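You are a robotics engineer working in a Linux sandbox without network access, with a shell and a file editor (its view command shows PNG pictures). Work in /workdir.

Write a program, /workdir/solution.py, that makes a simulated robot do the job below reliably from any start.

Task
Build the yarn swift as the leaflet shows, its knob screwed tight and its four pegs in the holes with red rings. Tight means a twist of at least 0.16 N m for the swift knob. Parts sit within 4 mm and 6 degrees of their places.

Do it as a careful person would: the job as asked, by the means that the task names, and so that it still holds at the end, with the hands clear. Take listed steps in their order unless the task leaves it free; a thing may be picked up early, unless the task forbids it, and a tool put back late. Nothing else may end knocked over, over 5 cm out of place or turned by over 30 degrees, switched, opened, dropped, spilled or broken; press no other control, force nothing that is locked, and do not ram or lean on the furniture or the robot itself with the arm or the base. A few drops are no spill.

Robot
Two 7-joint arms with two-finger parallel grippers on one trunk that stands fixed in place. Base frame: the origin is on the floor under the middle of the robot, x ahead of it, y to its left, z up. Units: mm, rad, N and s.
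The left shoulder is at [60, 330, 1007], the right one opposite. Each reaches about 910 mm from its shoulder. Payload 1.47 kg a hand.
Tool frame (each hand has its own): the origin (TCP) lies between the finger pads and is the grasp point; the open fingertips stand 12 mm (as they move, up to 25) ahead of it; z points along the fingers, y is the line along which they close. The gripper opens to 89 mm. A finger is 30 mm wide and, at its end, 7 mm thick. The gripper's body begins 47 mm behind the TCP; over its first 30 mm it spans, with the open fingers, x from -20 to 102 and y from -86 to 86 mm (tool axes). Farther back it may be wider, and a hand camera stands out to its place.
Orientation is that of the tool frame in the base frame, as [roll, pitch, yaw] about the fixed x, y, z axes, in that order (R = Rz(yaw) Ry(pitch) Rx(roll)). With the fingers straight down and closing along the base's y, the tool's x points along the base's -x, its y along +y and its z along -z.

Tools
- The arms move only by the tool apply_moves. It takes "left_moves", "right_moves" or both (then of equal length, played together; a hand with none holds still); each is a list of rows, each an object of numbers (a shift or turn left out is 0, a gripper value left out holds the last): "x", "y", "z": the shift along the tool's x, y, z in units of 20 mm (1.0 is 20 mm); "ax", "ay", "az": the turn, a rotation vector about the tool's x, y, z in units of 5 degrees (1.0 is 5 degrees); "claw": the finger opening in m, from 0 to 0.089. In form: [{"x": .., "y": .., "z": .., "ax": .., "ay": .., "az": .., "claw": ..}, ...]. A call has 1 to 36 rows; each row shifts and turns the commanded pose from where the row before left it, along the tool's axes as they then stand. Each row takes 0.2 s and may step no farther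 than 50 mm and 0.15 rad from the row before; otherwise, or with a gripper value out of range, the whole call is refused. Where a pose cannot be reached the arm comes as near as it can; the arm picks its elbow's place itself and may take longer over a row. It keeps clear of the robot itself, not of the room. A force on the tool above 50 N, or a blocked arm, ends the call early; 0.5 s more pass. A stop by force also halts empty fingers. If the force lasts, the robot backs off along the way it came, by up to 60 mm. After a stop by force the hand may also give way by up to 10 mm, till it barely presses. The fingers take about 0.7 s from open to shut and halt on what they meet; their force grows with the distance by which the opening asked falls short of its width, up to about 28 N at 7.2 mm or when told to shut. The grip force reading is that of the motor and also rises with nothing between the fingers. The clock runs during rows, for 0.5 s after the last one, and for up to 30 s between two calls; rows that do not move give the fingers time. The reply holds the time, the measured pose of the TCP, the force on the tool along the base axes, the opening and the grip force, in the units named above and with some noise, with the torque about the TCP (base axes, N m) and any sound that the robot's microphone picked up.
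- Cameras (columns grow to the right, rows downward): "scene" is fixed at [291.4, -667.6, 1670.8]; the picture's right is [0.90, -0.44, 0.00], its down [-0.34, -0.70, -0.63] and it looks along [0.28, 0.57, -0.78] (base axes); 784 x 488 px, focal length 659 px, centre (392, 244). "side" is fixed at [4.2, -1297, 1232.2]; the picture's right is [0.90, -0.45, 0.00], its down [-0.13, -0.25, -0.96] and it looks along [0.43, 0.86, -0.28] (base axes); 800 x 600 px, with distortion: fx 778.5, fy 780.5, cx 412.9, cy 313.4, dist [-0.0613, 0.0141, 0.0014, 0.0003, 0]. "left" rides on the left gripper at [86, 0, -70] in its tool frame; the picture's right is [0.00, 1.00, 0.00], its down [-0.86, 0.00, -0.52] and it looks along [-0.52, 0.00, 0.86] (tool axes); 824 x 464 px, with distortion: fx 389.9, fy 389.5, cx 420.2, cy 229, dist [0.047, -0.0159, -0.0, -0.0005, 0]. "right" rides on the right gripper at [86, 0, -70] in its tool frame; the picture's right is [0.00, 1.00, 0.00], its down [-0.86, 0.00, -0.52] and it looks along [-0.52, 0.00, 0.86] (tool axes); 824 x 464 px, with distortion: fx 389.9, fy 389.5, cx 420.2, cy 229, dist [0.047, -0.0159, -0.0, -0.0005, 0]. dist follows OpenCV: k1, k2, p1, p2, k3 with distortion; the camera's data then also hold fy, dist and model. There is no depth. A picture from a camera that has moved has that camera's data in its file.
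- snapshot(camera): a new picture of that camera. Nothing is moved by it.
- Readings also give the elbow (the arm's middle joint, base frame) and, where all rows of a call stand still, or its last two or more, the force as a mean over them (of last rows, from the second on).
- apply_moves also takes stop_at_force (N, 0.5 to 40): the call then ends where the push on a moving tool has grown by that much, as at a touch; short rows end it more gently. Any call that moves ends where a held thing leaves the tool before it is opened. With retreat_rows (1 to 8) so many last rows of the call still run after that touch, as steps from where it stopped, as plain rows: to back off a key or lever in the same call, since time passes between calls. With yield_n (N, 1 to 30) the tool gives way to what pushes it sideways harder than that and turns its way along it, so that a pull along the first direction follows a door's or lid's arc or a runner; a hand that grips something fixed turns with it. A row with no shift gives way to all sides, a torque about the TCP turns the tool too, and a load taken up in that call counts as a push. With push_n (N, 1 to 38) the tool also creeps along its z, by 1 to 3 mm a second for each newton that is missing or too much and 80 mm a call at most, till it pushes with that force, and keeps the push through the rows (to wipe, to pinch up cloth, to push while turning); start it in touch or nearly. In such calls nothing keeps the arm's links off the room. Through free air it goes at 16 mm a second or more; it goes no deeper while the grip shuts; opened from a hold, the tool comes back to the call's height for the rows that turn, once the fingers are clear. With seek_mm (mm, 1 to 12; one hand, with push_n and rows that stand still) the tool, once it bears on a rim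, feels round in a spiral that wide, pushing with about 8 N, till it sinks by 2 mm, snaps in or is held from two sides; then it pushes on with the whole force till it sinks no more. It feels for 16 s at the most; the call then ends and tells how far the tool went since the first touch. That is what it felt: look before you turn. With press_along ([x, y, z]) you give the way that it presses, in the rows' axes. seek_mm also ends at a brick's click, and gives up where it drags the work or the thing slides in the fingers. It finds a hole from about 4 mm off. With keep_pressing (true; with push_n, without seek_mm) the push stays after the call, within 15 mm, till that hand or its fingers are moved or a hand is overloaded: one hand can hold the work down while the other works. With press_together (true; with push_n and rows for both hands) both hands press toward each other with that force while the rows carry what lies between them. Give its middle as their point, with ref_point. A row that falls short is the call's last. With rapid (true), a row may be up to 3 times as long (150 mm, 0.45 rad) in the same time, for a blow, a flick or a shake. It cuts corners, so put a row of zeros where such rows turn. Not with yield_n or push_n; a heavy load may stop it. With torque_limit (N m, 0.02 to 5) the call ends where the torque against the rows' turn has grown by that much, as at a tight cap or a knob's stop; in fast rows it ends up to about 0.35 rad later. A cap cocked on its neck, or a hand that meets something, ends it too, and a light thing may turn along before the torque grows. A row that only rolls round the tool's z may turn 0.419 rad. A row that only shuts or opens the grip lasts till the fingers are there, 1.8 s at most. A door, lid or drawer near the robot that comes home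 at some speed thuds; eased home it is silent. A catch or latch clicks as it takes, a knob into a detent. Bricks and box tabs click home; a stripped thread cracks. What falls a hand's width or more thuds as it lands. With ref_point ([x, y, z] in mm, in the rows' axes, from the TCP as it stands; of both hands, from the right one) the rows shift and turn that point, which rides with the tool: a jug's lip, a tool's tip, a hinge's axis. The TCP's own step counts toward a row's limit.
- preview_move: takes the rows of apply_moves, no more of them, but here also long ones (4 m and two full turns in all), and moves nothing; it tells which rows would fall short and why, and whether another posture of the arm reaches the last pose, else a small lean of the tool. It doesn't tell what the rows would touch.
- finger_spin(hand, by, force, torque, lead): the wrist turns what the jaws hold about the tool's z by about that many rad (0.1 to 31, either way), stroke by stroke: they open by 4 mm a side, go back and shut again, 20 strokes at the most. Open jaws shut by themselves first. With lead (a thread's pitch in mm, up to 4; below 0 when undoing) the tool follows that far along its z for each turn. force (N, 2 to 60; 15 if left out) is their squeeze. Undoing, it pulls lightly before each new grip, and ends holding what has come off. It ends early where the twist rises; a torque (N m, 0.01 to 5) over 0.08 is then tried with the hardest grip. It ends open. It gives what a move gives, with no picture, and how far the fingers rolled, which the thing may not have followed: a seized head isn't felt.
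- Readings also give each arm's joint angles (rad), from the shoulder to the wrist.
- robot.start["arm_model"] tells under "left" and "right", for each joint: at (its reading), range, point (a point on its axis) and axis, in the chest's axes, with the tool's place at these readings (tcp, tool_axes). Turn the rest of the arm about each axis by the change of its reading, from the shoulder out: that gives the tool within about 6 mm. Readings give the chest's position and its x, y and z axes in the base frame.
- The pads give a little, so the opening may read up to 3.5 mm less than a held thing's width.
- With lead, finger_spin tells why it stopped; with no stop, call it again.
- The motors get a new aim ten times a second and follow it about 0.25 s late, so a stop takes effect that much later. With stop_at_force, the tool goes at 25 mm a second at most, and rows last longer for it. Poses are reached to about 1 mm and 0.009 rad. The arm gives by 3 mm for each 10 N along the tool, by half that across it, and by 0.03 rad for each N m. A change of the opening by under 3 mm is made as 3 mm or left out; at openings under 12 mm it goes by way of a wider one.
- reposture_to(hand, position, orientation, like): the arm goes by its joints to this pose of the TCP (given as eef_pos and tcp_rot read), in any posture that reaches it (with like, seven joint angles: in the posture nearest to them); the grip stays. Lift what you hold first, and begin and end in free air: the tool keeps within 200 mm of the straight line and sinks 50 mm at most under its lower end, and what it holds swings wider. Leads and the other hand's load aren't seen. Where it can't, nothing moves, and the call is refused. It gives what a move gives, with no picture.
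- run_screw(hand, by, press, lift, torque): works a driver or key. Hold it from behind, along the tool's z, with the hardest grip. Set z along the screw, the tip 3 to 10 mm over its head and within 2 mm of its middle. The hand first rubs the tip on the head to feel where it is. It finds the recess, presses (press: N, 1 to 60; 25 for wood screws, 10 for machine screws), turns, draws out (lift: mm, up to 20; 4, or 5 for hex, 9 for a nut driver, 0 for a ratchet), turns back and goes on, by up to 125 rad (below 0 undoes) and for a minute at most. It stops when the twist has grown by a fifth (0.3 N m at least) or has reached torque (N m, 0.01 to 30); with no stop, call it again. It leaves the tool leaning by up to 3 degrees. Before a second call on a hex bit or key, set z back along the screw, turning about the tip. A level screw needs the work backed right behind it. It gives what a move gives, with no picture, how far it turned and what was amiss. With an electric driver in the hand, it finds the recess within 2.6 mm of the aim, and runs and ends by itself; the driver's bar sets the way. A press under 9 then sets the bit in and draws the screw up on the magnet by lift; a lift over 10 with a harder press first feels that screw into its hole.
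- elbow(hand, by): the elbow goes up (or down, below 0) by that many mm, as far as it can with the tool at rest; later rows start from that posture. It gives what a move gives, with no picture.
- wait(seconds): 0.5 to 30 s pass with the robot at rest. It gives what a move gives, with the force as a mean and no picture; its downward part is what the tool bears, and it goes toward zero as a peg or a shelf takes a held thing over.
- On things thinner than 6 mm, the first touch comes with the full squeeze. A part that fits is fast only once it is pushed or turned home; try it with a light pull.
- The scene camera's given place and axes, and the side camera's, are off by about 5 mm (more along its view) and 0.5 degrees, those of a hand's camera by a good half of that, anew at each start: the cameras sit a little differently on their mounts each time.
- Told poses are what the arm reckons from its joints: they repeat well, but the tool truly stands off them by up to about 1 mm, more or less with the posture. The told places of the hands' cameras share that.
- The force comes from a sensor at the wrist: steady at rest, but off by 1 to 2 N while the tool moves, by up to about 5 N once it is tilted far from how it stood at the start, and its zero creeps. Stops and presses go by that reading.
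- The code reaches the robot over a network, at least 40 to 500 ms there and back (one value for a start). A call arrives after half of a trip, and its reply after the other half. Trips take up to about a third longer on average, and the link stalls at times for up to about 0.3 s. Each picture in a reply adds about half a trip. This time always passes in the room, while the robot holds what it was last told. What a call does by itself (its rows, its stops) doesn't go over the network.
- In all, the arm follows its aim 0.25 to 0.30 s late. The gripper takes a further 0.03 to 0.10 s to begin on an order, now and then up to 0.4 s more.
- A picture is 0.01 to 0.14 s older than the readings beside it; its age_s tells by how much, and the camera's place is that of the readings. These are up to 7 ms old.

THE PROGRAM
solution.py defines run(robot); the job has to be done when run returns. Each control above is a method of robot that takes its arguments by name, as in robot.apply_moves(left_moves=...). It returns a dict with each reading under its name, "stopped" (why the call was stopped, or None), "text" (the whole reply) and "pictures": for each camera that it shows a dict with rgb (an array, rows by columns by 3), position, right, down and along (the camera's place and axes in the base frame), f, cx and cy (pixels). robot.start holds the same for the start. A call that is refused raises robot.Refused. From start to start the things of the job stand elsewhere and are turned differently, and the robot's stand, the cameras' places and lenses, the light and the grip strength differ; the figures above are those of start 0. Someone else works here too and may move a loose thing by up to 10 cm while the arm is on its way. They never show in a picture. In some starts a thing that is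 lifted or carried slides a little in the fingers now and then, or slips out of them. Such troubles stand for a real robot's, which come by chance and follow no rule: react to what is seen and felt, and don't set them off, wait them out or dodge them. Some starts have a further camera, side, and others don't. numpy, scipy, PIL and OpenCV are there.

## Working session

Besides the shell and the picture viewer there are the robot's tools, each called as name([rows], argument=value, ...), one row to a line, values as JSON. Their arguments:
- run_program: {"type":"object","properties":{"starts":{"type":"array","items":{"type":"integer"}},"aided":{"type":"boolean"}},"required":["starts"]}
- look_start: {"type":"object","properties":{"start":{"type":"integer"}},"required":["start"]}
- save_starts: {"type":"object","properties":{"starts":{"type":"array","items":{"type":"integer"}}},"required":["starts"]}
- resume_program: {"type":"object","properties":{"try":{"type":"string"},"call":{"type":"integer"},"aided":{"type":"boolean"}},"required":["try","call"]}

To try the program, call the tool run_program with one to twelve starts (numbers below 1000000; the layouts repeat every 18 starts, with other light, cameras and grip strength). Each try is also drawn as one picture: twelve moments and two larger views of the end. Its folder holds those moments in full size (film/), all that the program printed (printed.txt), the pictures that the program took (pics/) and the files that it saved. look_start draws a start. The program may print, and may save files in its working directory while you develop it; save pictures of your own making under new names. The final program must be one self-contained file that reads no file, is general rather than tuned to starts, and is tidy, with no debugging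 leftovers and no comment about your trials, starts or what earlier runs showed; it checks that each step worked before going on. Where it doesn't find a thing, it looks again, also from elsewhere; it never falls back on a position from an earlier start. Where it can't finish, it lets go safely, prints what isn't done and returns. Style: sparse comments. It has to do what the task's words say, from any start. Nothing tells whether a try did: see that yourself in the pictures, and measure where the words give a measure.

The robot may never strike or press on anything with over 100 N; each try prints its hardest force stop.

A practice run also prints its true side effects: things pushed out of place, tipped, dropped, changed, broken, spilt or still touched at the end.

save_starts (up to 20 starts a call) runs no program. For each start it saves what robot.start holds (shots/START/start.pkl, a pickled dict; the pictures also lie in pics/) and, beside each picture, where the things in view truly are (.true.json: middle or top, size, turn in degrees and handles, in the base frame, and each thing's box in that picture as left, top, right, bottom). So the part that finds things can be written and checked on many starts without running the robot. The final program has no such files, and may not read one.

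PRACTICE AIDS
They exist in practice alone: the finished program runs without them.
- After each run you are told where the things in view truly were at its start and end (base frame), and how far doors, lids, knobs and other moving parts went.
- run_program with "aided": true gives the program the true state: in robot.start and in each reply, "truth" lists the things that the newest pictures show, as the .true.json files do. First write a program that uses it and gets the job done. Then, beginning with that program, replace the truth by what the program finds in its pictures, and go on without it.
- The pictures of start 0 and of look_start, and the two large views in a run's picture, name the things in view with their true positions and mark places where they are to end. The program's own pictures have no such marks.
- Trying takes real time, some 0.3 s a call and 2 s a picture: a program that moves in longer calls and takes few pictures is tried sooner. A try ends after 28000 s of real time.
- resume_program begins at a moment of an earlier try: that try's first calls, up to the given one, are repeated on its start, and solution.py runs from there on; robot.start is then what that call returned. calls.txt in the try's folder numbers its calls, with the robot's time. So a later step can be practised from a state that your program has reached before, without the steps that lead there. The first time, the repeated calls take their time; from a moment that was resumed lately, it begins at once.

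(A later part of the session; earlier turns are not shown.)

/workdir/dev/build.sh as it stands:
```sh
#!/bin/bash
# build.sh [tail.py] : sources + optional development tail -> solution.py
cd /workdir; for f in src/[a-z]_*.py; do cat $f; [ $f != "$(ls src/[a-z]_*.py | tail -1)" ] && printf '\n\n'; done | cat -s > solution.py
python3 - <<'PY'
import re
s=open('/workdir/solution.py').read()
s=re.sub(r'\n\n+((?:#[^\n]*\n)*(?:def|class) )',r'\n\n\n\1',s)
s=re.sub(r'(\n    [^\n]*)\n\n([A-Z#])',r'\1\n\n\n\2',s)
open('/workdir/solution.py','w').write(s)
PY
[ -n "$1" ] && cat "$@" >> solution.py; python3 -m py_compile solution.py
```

```bash
cd /workdir && cat src/g_job.py; cat dev/trace.py; cat dev/tr.sh dev/sum.sh
```

```text
LOOKOUTS = {'left': [(480, 40, 20), (660, 40, 31), (540, 270, 31)], 'right': [(480, -150, 20), (660, -150, 31), (540, -370, 31)]}
HIGH, MEETING = 1020, (450, 0, 1060)
KNOB_TORQUE = 0.25


class Job:
    def __init__(self, robot):
        self.robot, self.bench = robot, Bench()
        self.hands = [Hand(robot, 'left'), Hand(robot, 'right')]
        self.home, self.tight = None, False

    def other(self, hand):
        return self.hands[hand is self.hands[0]]

    def travel(self, hand, goal, **options):
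        if not hand.held and max(hand.pose[2], goal[2]) > HIGH - 10:
            if hand.pose[2] < HIGH - 10:
                hand.move(raised(hand.pose, HIGH - hand.pose[2]))
            hand.swing([*goal[:2], max(goal[2], HIGH), *goal[3:]])
        for _ in range(3):
            poses = self.bench.route(hand, goal) if self.bench.clutter is not None else [goal]
            if not hand.move(*poses, **options):
                return
            self.check_grip(hand)
        raise Trouble(f'the {hand.side} hand does not get through')

    def park(self, hand):
        pose = np.array([400, 480 * hand.sign, 1040, 0, 0, 0])
        if np.linalg.norm(hand.pose - pose) > 10:
            self.travel(hand, pose)

    def check_grip(self, hand):
        if hand.held and hand.opening < 5:
            name, hand.held = hand.held.kind.name, None
            raise Trouble(f'the {name} has slipped out of the fingers')

    def height(self, hand):
        """How high the held part is above the table."""
        self.check_grip(hand)
        return hand.load.origin[2] - self.bench.z

    def look(self, hand):
        view = hand.look()
        self.check_grip(hand)
        return view.behind(hand.held.on(hand.tool).bodies(1.5)) if hand.held else view

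    def look_at(self, hand, part, hold):
        """A look at a part that is to be taken, without the others that stand before it."""
        view = self.look(hand)
        before = np.linalg.norm(part.frame.out(hold.origin) - view.place) - 25
        others = [body for other in self.bench.parts if other is not part for body in other.bodies(1.5)]
        return view.behind(body for body in others if np.linalg.norm(body - view.place, axis=1).min() < before)

    def look_ahead(self, hand):
        """A look that also finds anew how the part sits in the fingers."""
        view, load, kind = hand.look(), hand.load, hand.held.kind
        self.check_grip(hand)
        if kind.upright is PEG:
            frame = fit([view.unmasked()], kind.shape, load, (FIXED, 2, FIXED, FIXED, FIXED, FIXED), 3)[0]
        else:
            slides = [Frame(load.origin - UP * drop, load.axes) for drop in (0, 4, 8, 12)]
            frame = locate([view], kind, slides, (3, 2, 8, 0.3, 3, 0.5) if kind.long else (1, 2, 8, 0.3, 1, FIXED), 4, 0.33)
        if not frame:
            raise Trouble(f'the {kind.name} has shifted in the fingers')
        hand.held.frame = hand.tool.relative(frame)
        return view.behind(hand.held.on(hand.tool).bodies(1.5))

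    def tour(self, stops):
        """Each hand in turn looks from its stops while the other one waits aside."""
        views = []
        for hand in self.hands:
            for pose in stops(hand):
                self.travel(hand, np.r_[pose, 0.0], claw=None if hand.held else 89)
                views.append(self.look(hand))
            self.park(hand)
        return views

    def find_table(self, views):
        """Looks at the bars from all sides, which gives the table's height and the cameras' true mounts."""
        heights = [end[1, 2] for view in views for end in bar_ends(view)]
        bars = spot_bars(views, np.median(heights) - BAR_H)[:2] if heights else []

        def stops(hand):
            middle = min((bar.origin for bar in bars), key=lambda p: apart(p, hand.shoulder))
            spot = hand.shoulder + way(hand.azimuth(middle)) * np.clip(apart(middle, hand.shoulder), 380, 550)
            return [(*spot[:2], middle[2] + 230, hand.azimuth(middle) + turn, 0) for turn in (-100, 0, 100)]
        if bars:
            views += self.tour(stops)
            rough = calibrate(views, bars[0].origin[2])
            self.bench.z = rough and calibrate(views, rough)

    def survey(self):
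        """Looks over the table, and again with the cameras turned aside while anything is missing."""
        bench, views = self.bench, []
        for turn in (0, 55, -55):
            views += self.tour(lambda hand: [(x, y, HIGH, turn, tilt) for x, y, tilt in LOOKOUTS[hand.side]])
            if bench.z is None:
                self.find_table(views)
            found = bench.z is not None and bench.follow_swift(views)
            if found and bench.take_stock(views):
                break
        if not found:
            raise Trouble('the base or the arms of the swift are not seen')

    def ease(self, planner, kind, frame):
        """The cost of the best way for either hand to hold a part here."""
        return min(planner.best(hand, kind, frame, hold)[0] for hand in self.hands for hold in holds(kind))

    def plan_cross(self):
        """Settles on the turn of the cross that keeps it farthest from the loose pegs, the knob and the leaflet, with its holes in reach."""
        bench, planner = self.bench, Planner(self.bench)
        tall = bench.floor(*(part for part in bench.loose if part.kind.upright is LOWER)) > bench.z + LOWER.seat - 6
        for part in bench.loose:
            tall |= bench.grid.cover(part.bodies()[0]) & (part.kind is KNOB)

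        def cost(option):
            return 600 / (option.gap(tall) + 4) + sum(self.ease(planner, PEG, arm.carry(Frame([RED, 0, PEG.seat]))) for arm in option.arms())
        bench.swift = min((bench.turned(yaw - bench.swift.yaw) for yaw in range(0, 90, 5)), key=cost).swift

    def make_room(self, part):
        """Has the cross turned aside, as far as it is free to turn, if it keeps the hands from this part."""
        bench = self.bench
        tall = bench.floor(*bench.built) > bench.z + LOWER.seat - 6

        def cost(turn):
            planner = Planner(bench.turned(turn), part)
            covered = bench.grid.read(planner.floors[4], part.frame.out(part.kind.points)).max() > bench.z + LOWER.seat
            return self.ease(planner, part.kind, part.frame) + 100 * covered + abs(turn) / 10
        if bench.count(LOWER) and cost(0) > 40:
            least = np.clip(bench.gap(tall), 4, 7)
            sweeps = (itertools.takewhile(lambda turn: bench.turned(turn).gap(tall) >= least, range(step, 11 * step, step)) for step in (5, -5))
            turn = min(itertools.chain([0], *sweeps), key=cost)
            if cost(turn) < cost(0) - 40:
                self.turn_cross(turn)

    def turn_cross(self, by):
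        """Straddles one of its arms with the open fingers and pushes it round."""
        bench, planner = self.bench, Planner(self.bench, *self.bench.built[:4])
        arms = [part.frame.yaw + side for part in bench.built if part.kind.long for side in (0, 180)]
        turns = np.linspace(0, by + 4 * np.sign(by), 8)
        arcs = [(hand, np.array([hand.pose_of(bench.turned(arm + turn).swift.lifted(LOWER.seat).carry(hold)) for turn in turns]))
                for hand in self.hands for arm in arms for hold in holds(LOWER) if abs(hold.origin[0]) > 80]
        hand, poses = min(arcs, key=lambda arc: planner.rate(arc[0], LOWER, arc[1]).max())
        self.park(self.other(hand))
        self.travel(hand, raised(poses[0], 40), claw=LOWER.width + 2 * GAP)
        if not hand.sink(40, 6):
            hand.move(*poses, poses[-1], stop_at_force=8)
        hand.shift(UP * 70)
        bench.swift = bench.turned(by).swift
        raise Trouble('the cross had to be turned aside')

    def choose(self, parts, seats=()):
        """One of these loose parts, with the hand and hold that suit both its place now and a seat."""
        bench, kind = self.bench, parts[0].kind
        ways, planner = list(itertools.product(self.hands, holds(kind))), Planner(bench, *bench.built[:4])
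        puts = [[planner.best(hand, kind, bench.swift.carry(seat), hold)[0] for hand, hold in ways] for seat in seats]
        picks = [[planner.best(hand, kind, part.frame, hold) for hand, hold in ways] for part in parts for planner in [Planner(bench, part)]]
        costs = np.array([[cost for cost, _ in row] for row in picks])[:, None] + (puts or 0)
        pairs = zip(*linear_sum_assignment(costs.min(2)))
        i, j = min(pairs, key=lambda pair: costs[pair].min() + apart(parts[pair[0]].frame.origin, bench.swift.origin) / 8)
        k = costs[i, j].argmin()
        if costs[i, j, k] > 1000:
            raise Trouble(f'the {kind.name} or its seat is out of reach')
        parts[i].frame = picks[i][k][1]
        return parts[i], *ways[k], seats[j:j + 1]

    def reach(self, hand, part, hold):
        """Brings the open fingers round a part, and makes sure at the end that it is still there."""
        kind, up = part.kind, part.frame.axes[:, 2]
        self.bench.tried.append(hand.pose_of(part.frame.carry(hold)))
        self.travel(hand, hand.pose_of(part.frame.lifted(80).carry(hold)), claw=kind.width + 2 * GAP)
        frame = locate([self.look_at(hand, part, hold)], kind, [part.frame], least=0.4)
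        if not frame:
            raise Trouble(f'the {kind.name} is not where it was')
        part.frame = frame
        hand.settle(frame.lifted(80).carry(hold))
        hand.sink(80, 6, up=up)
        if frame.into(hand.tool.origin)[2] > hold.origin[2] + 4 or not stands_at(self.look_at(hand, part, hold), kind, frame):
            hand.shift(up * 70)
            raise Trouble(f'the {kind.name} is not between the fingers')

    def grasp(self, hand, part, hold):
        self.reach(hand, part, hold)
        hand.grip(0)
        if abs(hand.opening - part.kind.width + 1) > 4:
            self.let_go(hand, part.kind, part.frame.axes[:, 2])
            raise Trouble(f'the fingers do not close squarely on the {part.kind.name}')
        hand.held = Part(part.kind, Frame(hand.tool.into(part.frame.origin) * [1, 0, 1], hold.axes.T))

    def pick(self, hand, part, hold):
        self.park(self.other(hand))
        self.grasp(hand, part, hold)
        if part.kind.upright is PEG or not self.home:
            self.home = part.frame
        self.bench.loose.remove(part)
        hand.shift(UP * 30, 5)
        self.check_grip(hand)

    def let_go(self, hand, kind, up=UP):
        hand.held = None
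        hand.grip(kind.width + 2 * GAP)
        hand.shift(up * 70)

    def put_back(self, hand):
        kind, hold = hand.held.kind, hand.held.frame.inverse
        frame = Planner(self.bench).best(hand, kind, self.home, hold)[1]
        self.travel(hand, raised(hand.pose_of(frame.carry(hold)), 50))
        hand.sink(58, 5)
        self.let_go(hand, kind)

    def tip_over(self, hand):
        """Lays a fallen ring or knob down with the hand tilted far back, so that it comes to rest on its next side."""
        kind = hand.held.kind.upright
        hand.held = Part(kind, Frame(hand.held.middle, facing(0, 50).T).lifted(-kind.height / 2))
        self.put_back(hand)
        raise Trouble(f'the {kind.name} had to be turned over')

    def hand_over(self, giver):
        """Rights a fallen bar or peg: both hands lean toward each other, and the free one takes it from what is to be its top."""
        taker, lying = self.other(giver), giver.held.kind
        kind, top = lying.upright, lying.lay.axes[:, 2]
        half = np.arccos(np.clip(top[2], -1, 1)) / 2
        sides = [(0, side * giver.sign * np.sin(half), np.cos(half)) for side in (1, -1)]
        axes = Rotation.align_vectors([*sides, (1, 0, 0)], [UP, top, giver.held.frame.axes[0]], [1, 1, 0.01])[0].as_matrix()
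        self.travel(giver, giver.pose_of(Frame(MEETING, axes).carry(giver.held.frame.inverse)))
        self.look_ahead(giver)
        frame, planner = giver.load.carry(lying.lay), Planner(self.bench, *self.bench.built[:4])
        options = [(*planner.best(taker, kind, frame, hold), hold) for hold in holds(kind)]
        options = [option for option in options if abs((option[1].out(option[2].origin) - giver.tool.origin) @ giver.tool.axes[:, 0]) > 40]
        seats = [self.bench.swift.carry(seat) for seat in self.bench.seats()]
        _, frame, hold = min(options, key=lambda option: option[0] + min(planner.best(taker, kind, seat, option[2])[0] for seat in seats))
        self.grasp(taker, Part(kind, frame), hold)
        self.let_go(giver, lying, giver.load.axes[:, 2])
        self.park(giver)
        return taker

    def present(self, hand, seat, above):
        """Brings the held part well over its seat, and gives the tool's frame for this height as the camera sees both from there."""
        bench, kind = self.bench, hand.held.kind
        cost, frame = Planner(bench, *bench.built[:4]).best(hand, kind, bench.swift.carry(seat), hand.held.frame.inverse)
        if cost > 1000:
            raise Trouble(f'the seat of the {kind.name} is out of reach')
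        turned = bench.swift.relative(frame)
        for _ in range(3):
            before = bench.swift.carry(turned)
            self.travel(hand, hand.pose_of(before.lifted(above + 20).carry(hand.held.frame.inverse)))
            if not bench.follow_swift([self.look_ahead(hand)], seat.yaw):
                raise Trouble('the swift is not where it was')
            frame = bench.swift.carry(turned)
            if apart(frame.origin, before.origin) < 12:
                return frame.lifted(above).carry(hand.held.frame.inverse)
        raise Trouble('the swift does not stay put')

    def thread(self, hand, seat):
        """Lowers a ring or a bar down the spindle, feeling lightly for the way wherever it catches."""
        kind = hand.held.kind
        for _ in range(4):
            hand.settle(self.present(hand, seat, STUD_H + 5 - kind.seat), hand.held.frame.origin)
            for feel in (True, True, False):
                hand.sink(self.height(hand) - kind.seat + 4, 2.5, 1.2)
                if self.height(hand) < kind.seat + 4:
                    return
                if feel:
                    hand.press(3 if kind.long else 6, seek_mm=2)
            hand.shift(UP * (STUD_H + 10 - self.height(hand)), 4)
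        raise Trouble(f'the {kind.name} does not go down the spindle')

    def screw(self, hand, seat):
        """Sets the knob on the stud and starts it; it is let go only once it holds against a light pull."""
        for attempt in range(4):
            hand.settle(self.present(hand, seat, STUD_H + 8 - KNOB.seat), hand.held.frame.origin)
            free = hand.force[2]
            hand.sink(16, 4)
            if attempt:
                hand.press(6, seek_mm=3)
            hand.move(hand.pose - [0, 0, 0, 50, 0, 0], push_n=4)
            start = self.height(hand)
            while self.height(hand) < start + 3 and not hand.shift(UP):
                if hand.force[2] < free - 1.5:
                    return self.tighten(hand)
            hand.shift(UP * 12, 3)
        raise Trouble('the knob does not go onto the stud')

    def tighten(self, hand):
        heading, hand.held = hand.pose[3], None
        hand.grip(KNOB.width + 2 * GAP)
        for _ in range(9):
            hand.move([*hand.aim.origin, heading, 0, 0])
            hand.spin(by=2 * np.pi, force=15, torque=KNOB_TORQUE, lead=1)
            if hand.reply['stopped']:
                break
        self.tight = 'rose to the torque' in str(hand.reply['stopped'])
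        if not self.tight:
            self.let_go(hand, KNOB)
            raise Trouble('the knob does not come tight')

    def plug(self, hand, seat):
        """Lands the peg's tenon just outside the hole and slides it inward till it drops in."""
        for across in (0, 2, -2, 0, 3.5, -3.5):
            goal = self.present(hand, seat, TENON_H + 20)
            hole = self.bench.swift.carry(seat).lifted(TENON_H)
            hand.settle(Frame(goal.origin + hole.axes @ [3, across, 0], goal.axes), hand.held.frame.origin)
            free = hand.force

            def tip():
                self.check_grip(hand)
                return hole.into(hand.load.origin)

            def felt():
                return (hand.force - free) @ hole.axes
            hand.shift(-UP * 22.5, 2, stop_at_force=6)
            while felt()[2] < 1.6 and tip()[2] > -10 and not hand.shift(-UP * 0.8):
                pass
            if tip()[2] > 1:
                hand.held.frame.origin -= tip()[2] * hand.tool.axes[2]
            while felt()[2] > 1.0 and felt()[0] < 3.5 and tip()[0] > -3.5 and not hand.shift(hole.axes @ [-0.7, 0, 0]):
                pass
            hand.sink(tip()[2] + TENON_H + 5, 4)
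            if tip()[2] < 1.5 - TENON_H:
                hand.shift(UP * max(0, -1 - TENON_H - tip()[2]))
                return
            hand.shift(UP * 20, 4)
        raise Trouble('the peg does not go into its hole')

    def fetch(self, kind):
        """Gets a part of this kind upright into a hand. Gives the hand and the seats that are meant for it."""
        bench = self.bench
        for hand in self.hands:
            if hand.held:
                return hand, bench.seats()
        parts = [part for part in bench.loose if part.kind.upright is kind]
        if not parts:
            raise Trouble(f'no {kind.name} is seen lying about')
        fallen = [part for part in parts if part.kind is not kind]
        part, hand, hold, seats = self.choose(fallen[:1]) if fallen else self.choose(parts, bench.seats())
        self.make_room(part)
        self.pick(hand, part, hold)
        if fallen and not part.kind.long:
            self.tip_over(hand)
        return (self.hand_over(hand), bench.seats()) if fallen else (hand, seats)

    def add(self, kind):
        """Puts the next part on the swift and looks that it sits."""
        bench = self.bench
        if kind is LOWER:
            self.plan_cross()
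        hand, seats = self.fetch(kind)
        hold, planner = hand.held.frame.inverse, Planner(bench, *bench.built[:4])
        seat = min(seats, key=lambda seat: planner.best(hand, kind, bench.swift.carry(seat), hold)[0])
        {KNOB: self.screw, PEG: self.plug}.get(kind, self.thread)(hand, seat)
        self.let_go(hand, kind)
        bench.built.append(Part(kind, seat))
        bench.tried, self.home = [], None
        view = self.look(hand)
        bench.follow_swift([view], seat.yaw)
        if not bench.sits([view], kind, seat):
            bench.loose.append(bench.built.pop().on(bench.swift))
            raise Trouble(f'the {kind.name} is not seen in its seat')

    def tighten_again(self):
        part, hand, hold, _ = self.choose([Part(KNOB, self.bench.swift.lifted(KNOB.seat + 3))])
        self.reach(hand, part, hold)
        self.tighten(hand)
        self.let_go(hand, KNOB)

    def withdraw(self, *keep):
        """Parks the hands. What they hold is put back first, unless it is of a kind to keep."""
        for hand in sorted(self.hands, key=lambda hand: hand.held is not None):
            if hand.held and hand.held.kind not in keep:
                self.put_back(hand)
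            self.park(hand)

    def build(self):
        """Works in rounds that each begin with a survey, till one shows the swift whole. Tells whether it came to that."""
        bench, rounds = self.bench, collections.Counter()
        while max(rounds.values(), default=0) < 6:
            try:
                self.withdraw(PEG)
                self.survey()
                if bench.count(KNOB) and not self.tight:
                    self.tighten_again()
                elif not bench.next:
                    return True
                while bench.next:
                    self.add(bench.next)
            except (Trouble, self.robot.Refused) as trouble:
                print(f'Setback: {trouble}.')
            rounds[len(bench.built)] += 1
        return False

    def give_up(self):
        for _ in range(3):
            try:
                self.withdraw()
            except (Trouble, self.robot.Refused) as trouble:
                print(f'Setback: {trouble}.')
        left = [f'{kind.name} not on' for kind in STEPS[len(self.bench.built) - 1:]] + ['knob not tight'] * (not self.tight)
        print('Not done:', ', '.join(left) or 'the last check')


def run(robot):
    job = Job(robot)
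    if job.build():
        print('The swift is built, its knob is tight and its four pegs are in the red-ringed holes.')
    else:
        job.give_up()


# ---- development trace ----
import pickle, sys
np.set_printoptions(suppress=True, precision=1, linewidth=250)
LOG = open('trace.txt', 'w')
STATE = dict(calls=0, pics=0, looks=[])
def log(*a): print(*a, file=LOG, flush=True)
def tag(kind): return kind.name + ('' if kind is kind.upright else '/%d' % LAYS[kind.upright].index(kind))
class Spy:
    def __init__(self, robot): self.r = robot; self.start = robot.start; self.Refused = robot.Refused; self.truth = []
    def __getattr__(self, name):
        def call(**k):
            out = getattr(self.r, name)(**k); STATE['calls'] += 1
            if 'truth' in out and name == 'snapshot': self.truth = out['truth']
            if name == 'snapshot': STATE['pics'] += 1; STATE['pic'] = out['pictures'][k['camera']]
            if name in ('apply_moves', 'finger_spin'):
                side = k.get('hand') or ('left' if 'left_moves' in k else 'right')
                opts = {a: b for a, b in k.items() if not a.endswith('moves') and a not in ('press_along', 'hand')}
                extra = [l for l in out['text'].split('\n') if not l.startswith(('left_', 'right_', 'chest', 't:', 'stopped')) and l.strip() and 'joints allow' not in l]
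                log('  #%d %.0fs %s' % (STATE['calls'], out['t'], side[0]), np.array(out[side + '_eef_pos']), 'F', np.array(out.get(side + '_mean force', out[side + '_contact_force'])), 'op', out[side + '_opening'], opts or '', (out['stopped'] or '').replace('the force on the tool changed by as much as was asked','FORCE').replace('stopped in ','').split('; the commanded')[0][:160], ' | '.join(extra)[:260])
            return out
        return call
def traced(cls, name):
    inner = getattr(cls, name)
    def outer(self, *a, **k):
        log(f'> {name}', *[getattr(x, 'side', None) or getattr(x, 'name', None) or '' for x in a], '(after call %d)' % STATE['calls'])
        return inner(self, *a, **k)
    setattr(cls, name, outer)
for n in ('survey', 'add', 'pick', 'present', 'let_go', 'put_back', 'hand_over', 'tighten'): traced(Job, n)
_look = Hand.look
def look(self):
    v = _look(self); T = self.robot.truth
    STATE['looks'].append(dict(pic={k: x for k, x in STATE['pic'].items() if k != 'rgb'}, side=self.side, call=STATE['calls'], tool=(self.tool.origin, self.tool.axes), opening=self.opening, mount=self.camera.mount, table=self.camera.table, truth=T,
        held=self.held and (tag(self.held.kind), self.held.frame.origin, self.held.frame.axes), z=JOB.bench.z, swift=JOB.bench.swift and (JOB.bench.swift.origin, JOB.bench.swift.yaw)))
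    note = ''
    if self.held and T:
        c = self.load.out(UP * self.held.kind.height / 2); t = min(T, key=lambda t: np.linalg.norm(t['centre'] - c))
        note = f"held {t['name']} off(tool) {(t['centre'] - c) @ self.tool.axes} tilt {t['tilt']}"
    log('  pic', STATE['pics'], 'call', STATE['calls'], note, 'j', self.read('joint angles'))
    return v
Hand.look = look
_fit = fit
def fit(views, shape, frame, slack, reach):
    out = _fit(views, shape, frame, slack, reach)
    if getattr(shape, '__name__', '').endswith('shape') and slack is not NUDGED: log('    fit', tag(shape.__self__), len(views), out[0].origin, '%.1f' % out[0].yaw, 'moved', frame.into(out[0].origin), 'lean %.1f' % np.degrees(np.arccos(min(1, out[0].axes[2, 2]))), '%d/%d' % out[1:])
    return out
_print = print
def print(*a, **k):
    _print(*a, **k)
    if 'file' not in k: _print('!!', *a, file=LOG, flush=True)
_ahead = Job.look_ahead
def look_ahead(self, hand):
    before = hand.held.frame; v = _ahead(self, hand); d = before.relative(hand.held.frame)
    log('    in hand', d.origin, Rotation.from_matrix(d.axes).as_rotvec(degrees=True)); return v
Job.look_ahead = look_ahead
_init = Job.__init__
def init(self, robot):
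    global JOB
    JOB = self; _init(self, Spy(robot))
Job.__init__ = init
_main = run
def run(robot):
    try: _main(robot)
    finally: pickle.dump(STATE['looks'], open('looks.pkl', 'wb'))
_agree = agreement
def agreement(views, shape, frame):
    out = _agree(views, shape, frame); met, vis = np.transpose(out); log('      agree', 'marks' if shape.__name__ != 'shape' else '', '%.2f' % np.max(met / (vis + 15)), '%.0f' % (met.sum() - 0.3 * vis.sum()), '%d/%d' % (met.sum(), vis.sum())); return out
_stock = Bench.take_stock
def take_stock(self, views):
    out = _stock(self, views); log('= stock', len(views), len(self.built), [(tag(p.kind), p.middle.round().tolist(), round(p.frame.yaw)) for p in self.loose]); return out
Bench.take_stock = take_stock
_swing = Hand.swing
def swing(self, pose):
    t, j = self.reply['t'], self.read('joint angles'); out = _swing(self, pose)
    log('  swing', self.side, out, np.array(pose), j, '->', self.read('joint angles'), '%.0fs' % (self.reply['t'] - t), 'off', self.tool.origin - self.aim.origin, self.reply['stopped'] or ''); return out
Hand.swing = swing
#!/bin/bash
# tr.sh run from to : trace without surveys
awk '/^> survey/{print; skip=1} /^> add|^!!|^= stock/{skip=0} !skip' /workdir/runs/$1*/trace.txt | sed -n "/$2/,/${3:-NEVER}/p" | sed "s/ hand)//; s/{'stop_at_force': \([0-9]*\)}/S\1/; s/  */ /g; s/\[ /[/g" | cut -c1-${W:-210}
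#!/bin/bash
# sum.sh RUN : printed lines, slides and seeks of each start of a run
for d in /workdir/runs/$1*; do echo "== $(basename $d) seeks $(grep -c seek_mm $d/trace.txt) presents $(grep -c '> present' $d/trace.txt)"; grep -n -e '^!!' -e 'left the tool' $d/trace.txt | cut -c1-150; grep 'held .* off(tool)' $d/trace.txt | python3 -c "
import sys,re
last=None
for l in sys.stdin:
    m=re.search(r'call (\d+) held (.*) off\(tool\) \[(.*)\] tilt (\d+)',l); v=[float(x) for x in m[3].split()]
    if (max(map(abs,v))>2.4 or int(m[4])>1) and m[2]!=last: print('   slide',m[1],m[2],v,m[4]); last=m[2]
"; done
```

```bash
cd /workdir && cp -r src old/src_v7 && dev/build.sh dev/trace.py && wc -l solution.py
```

```text
1452 solution.py
```

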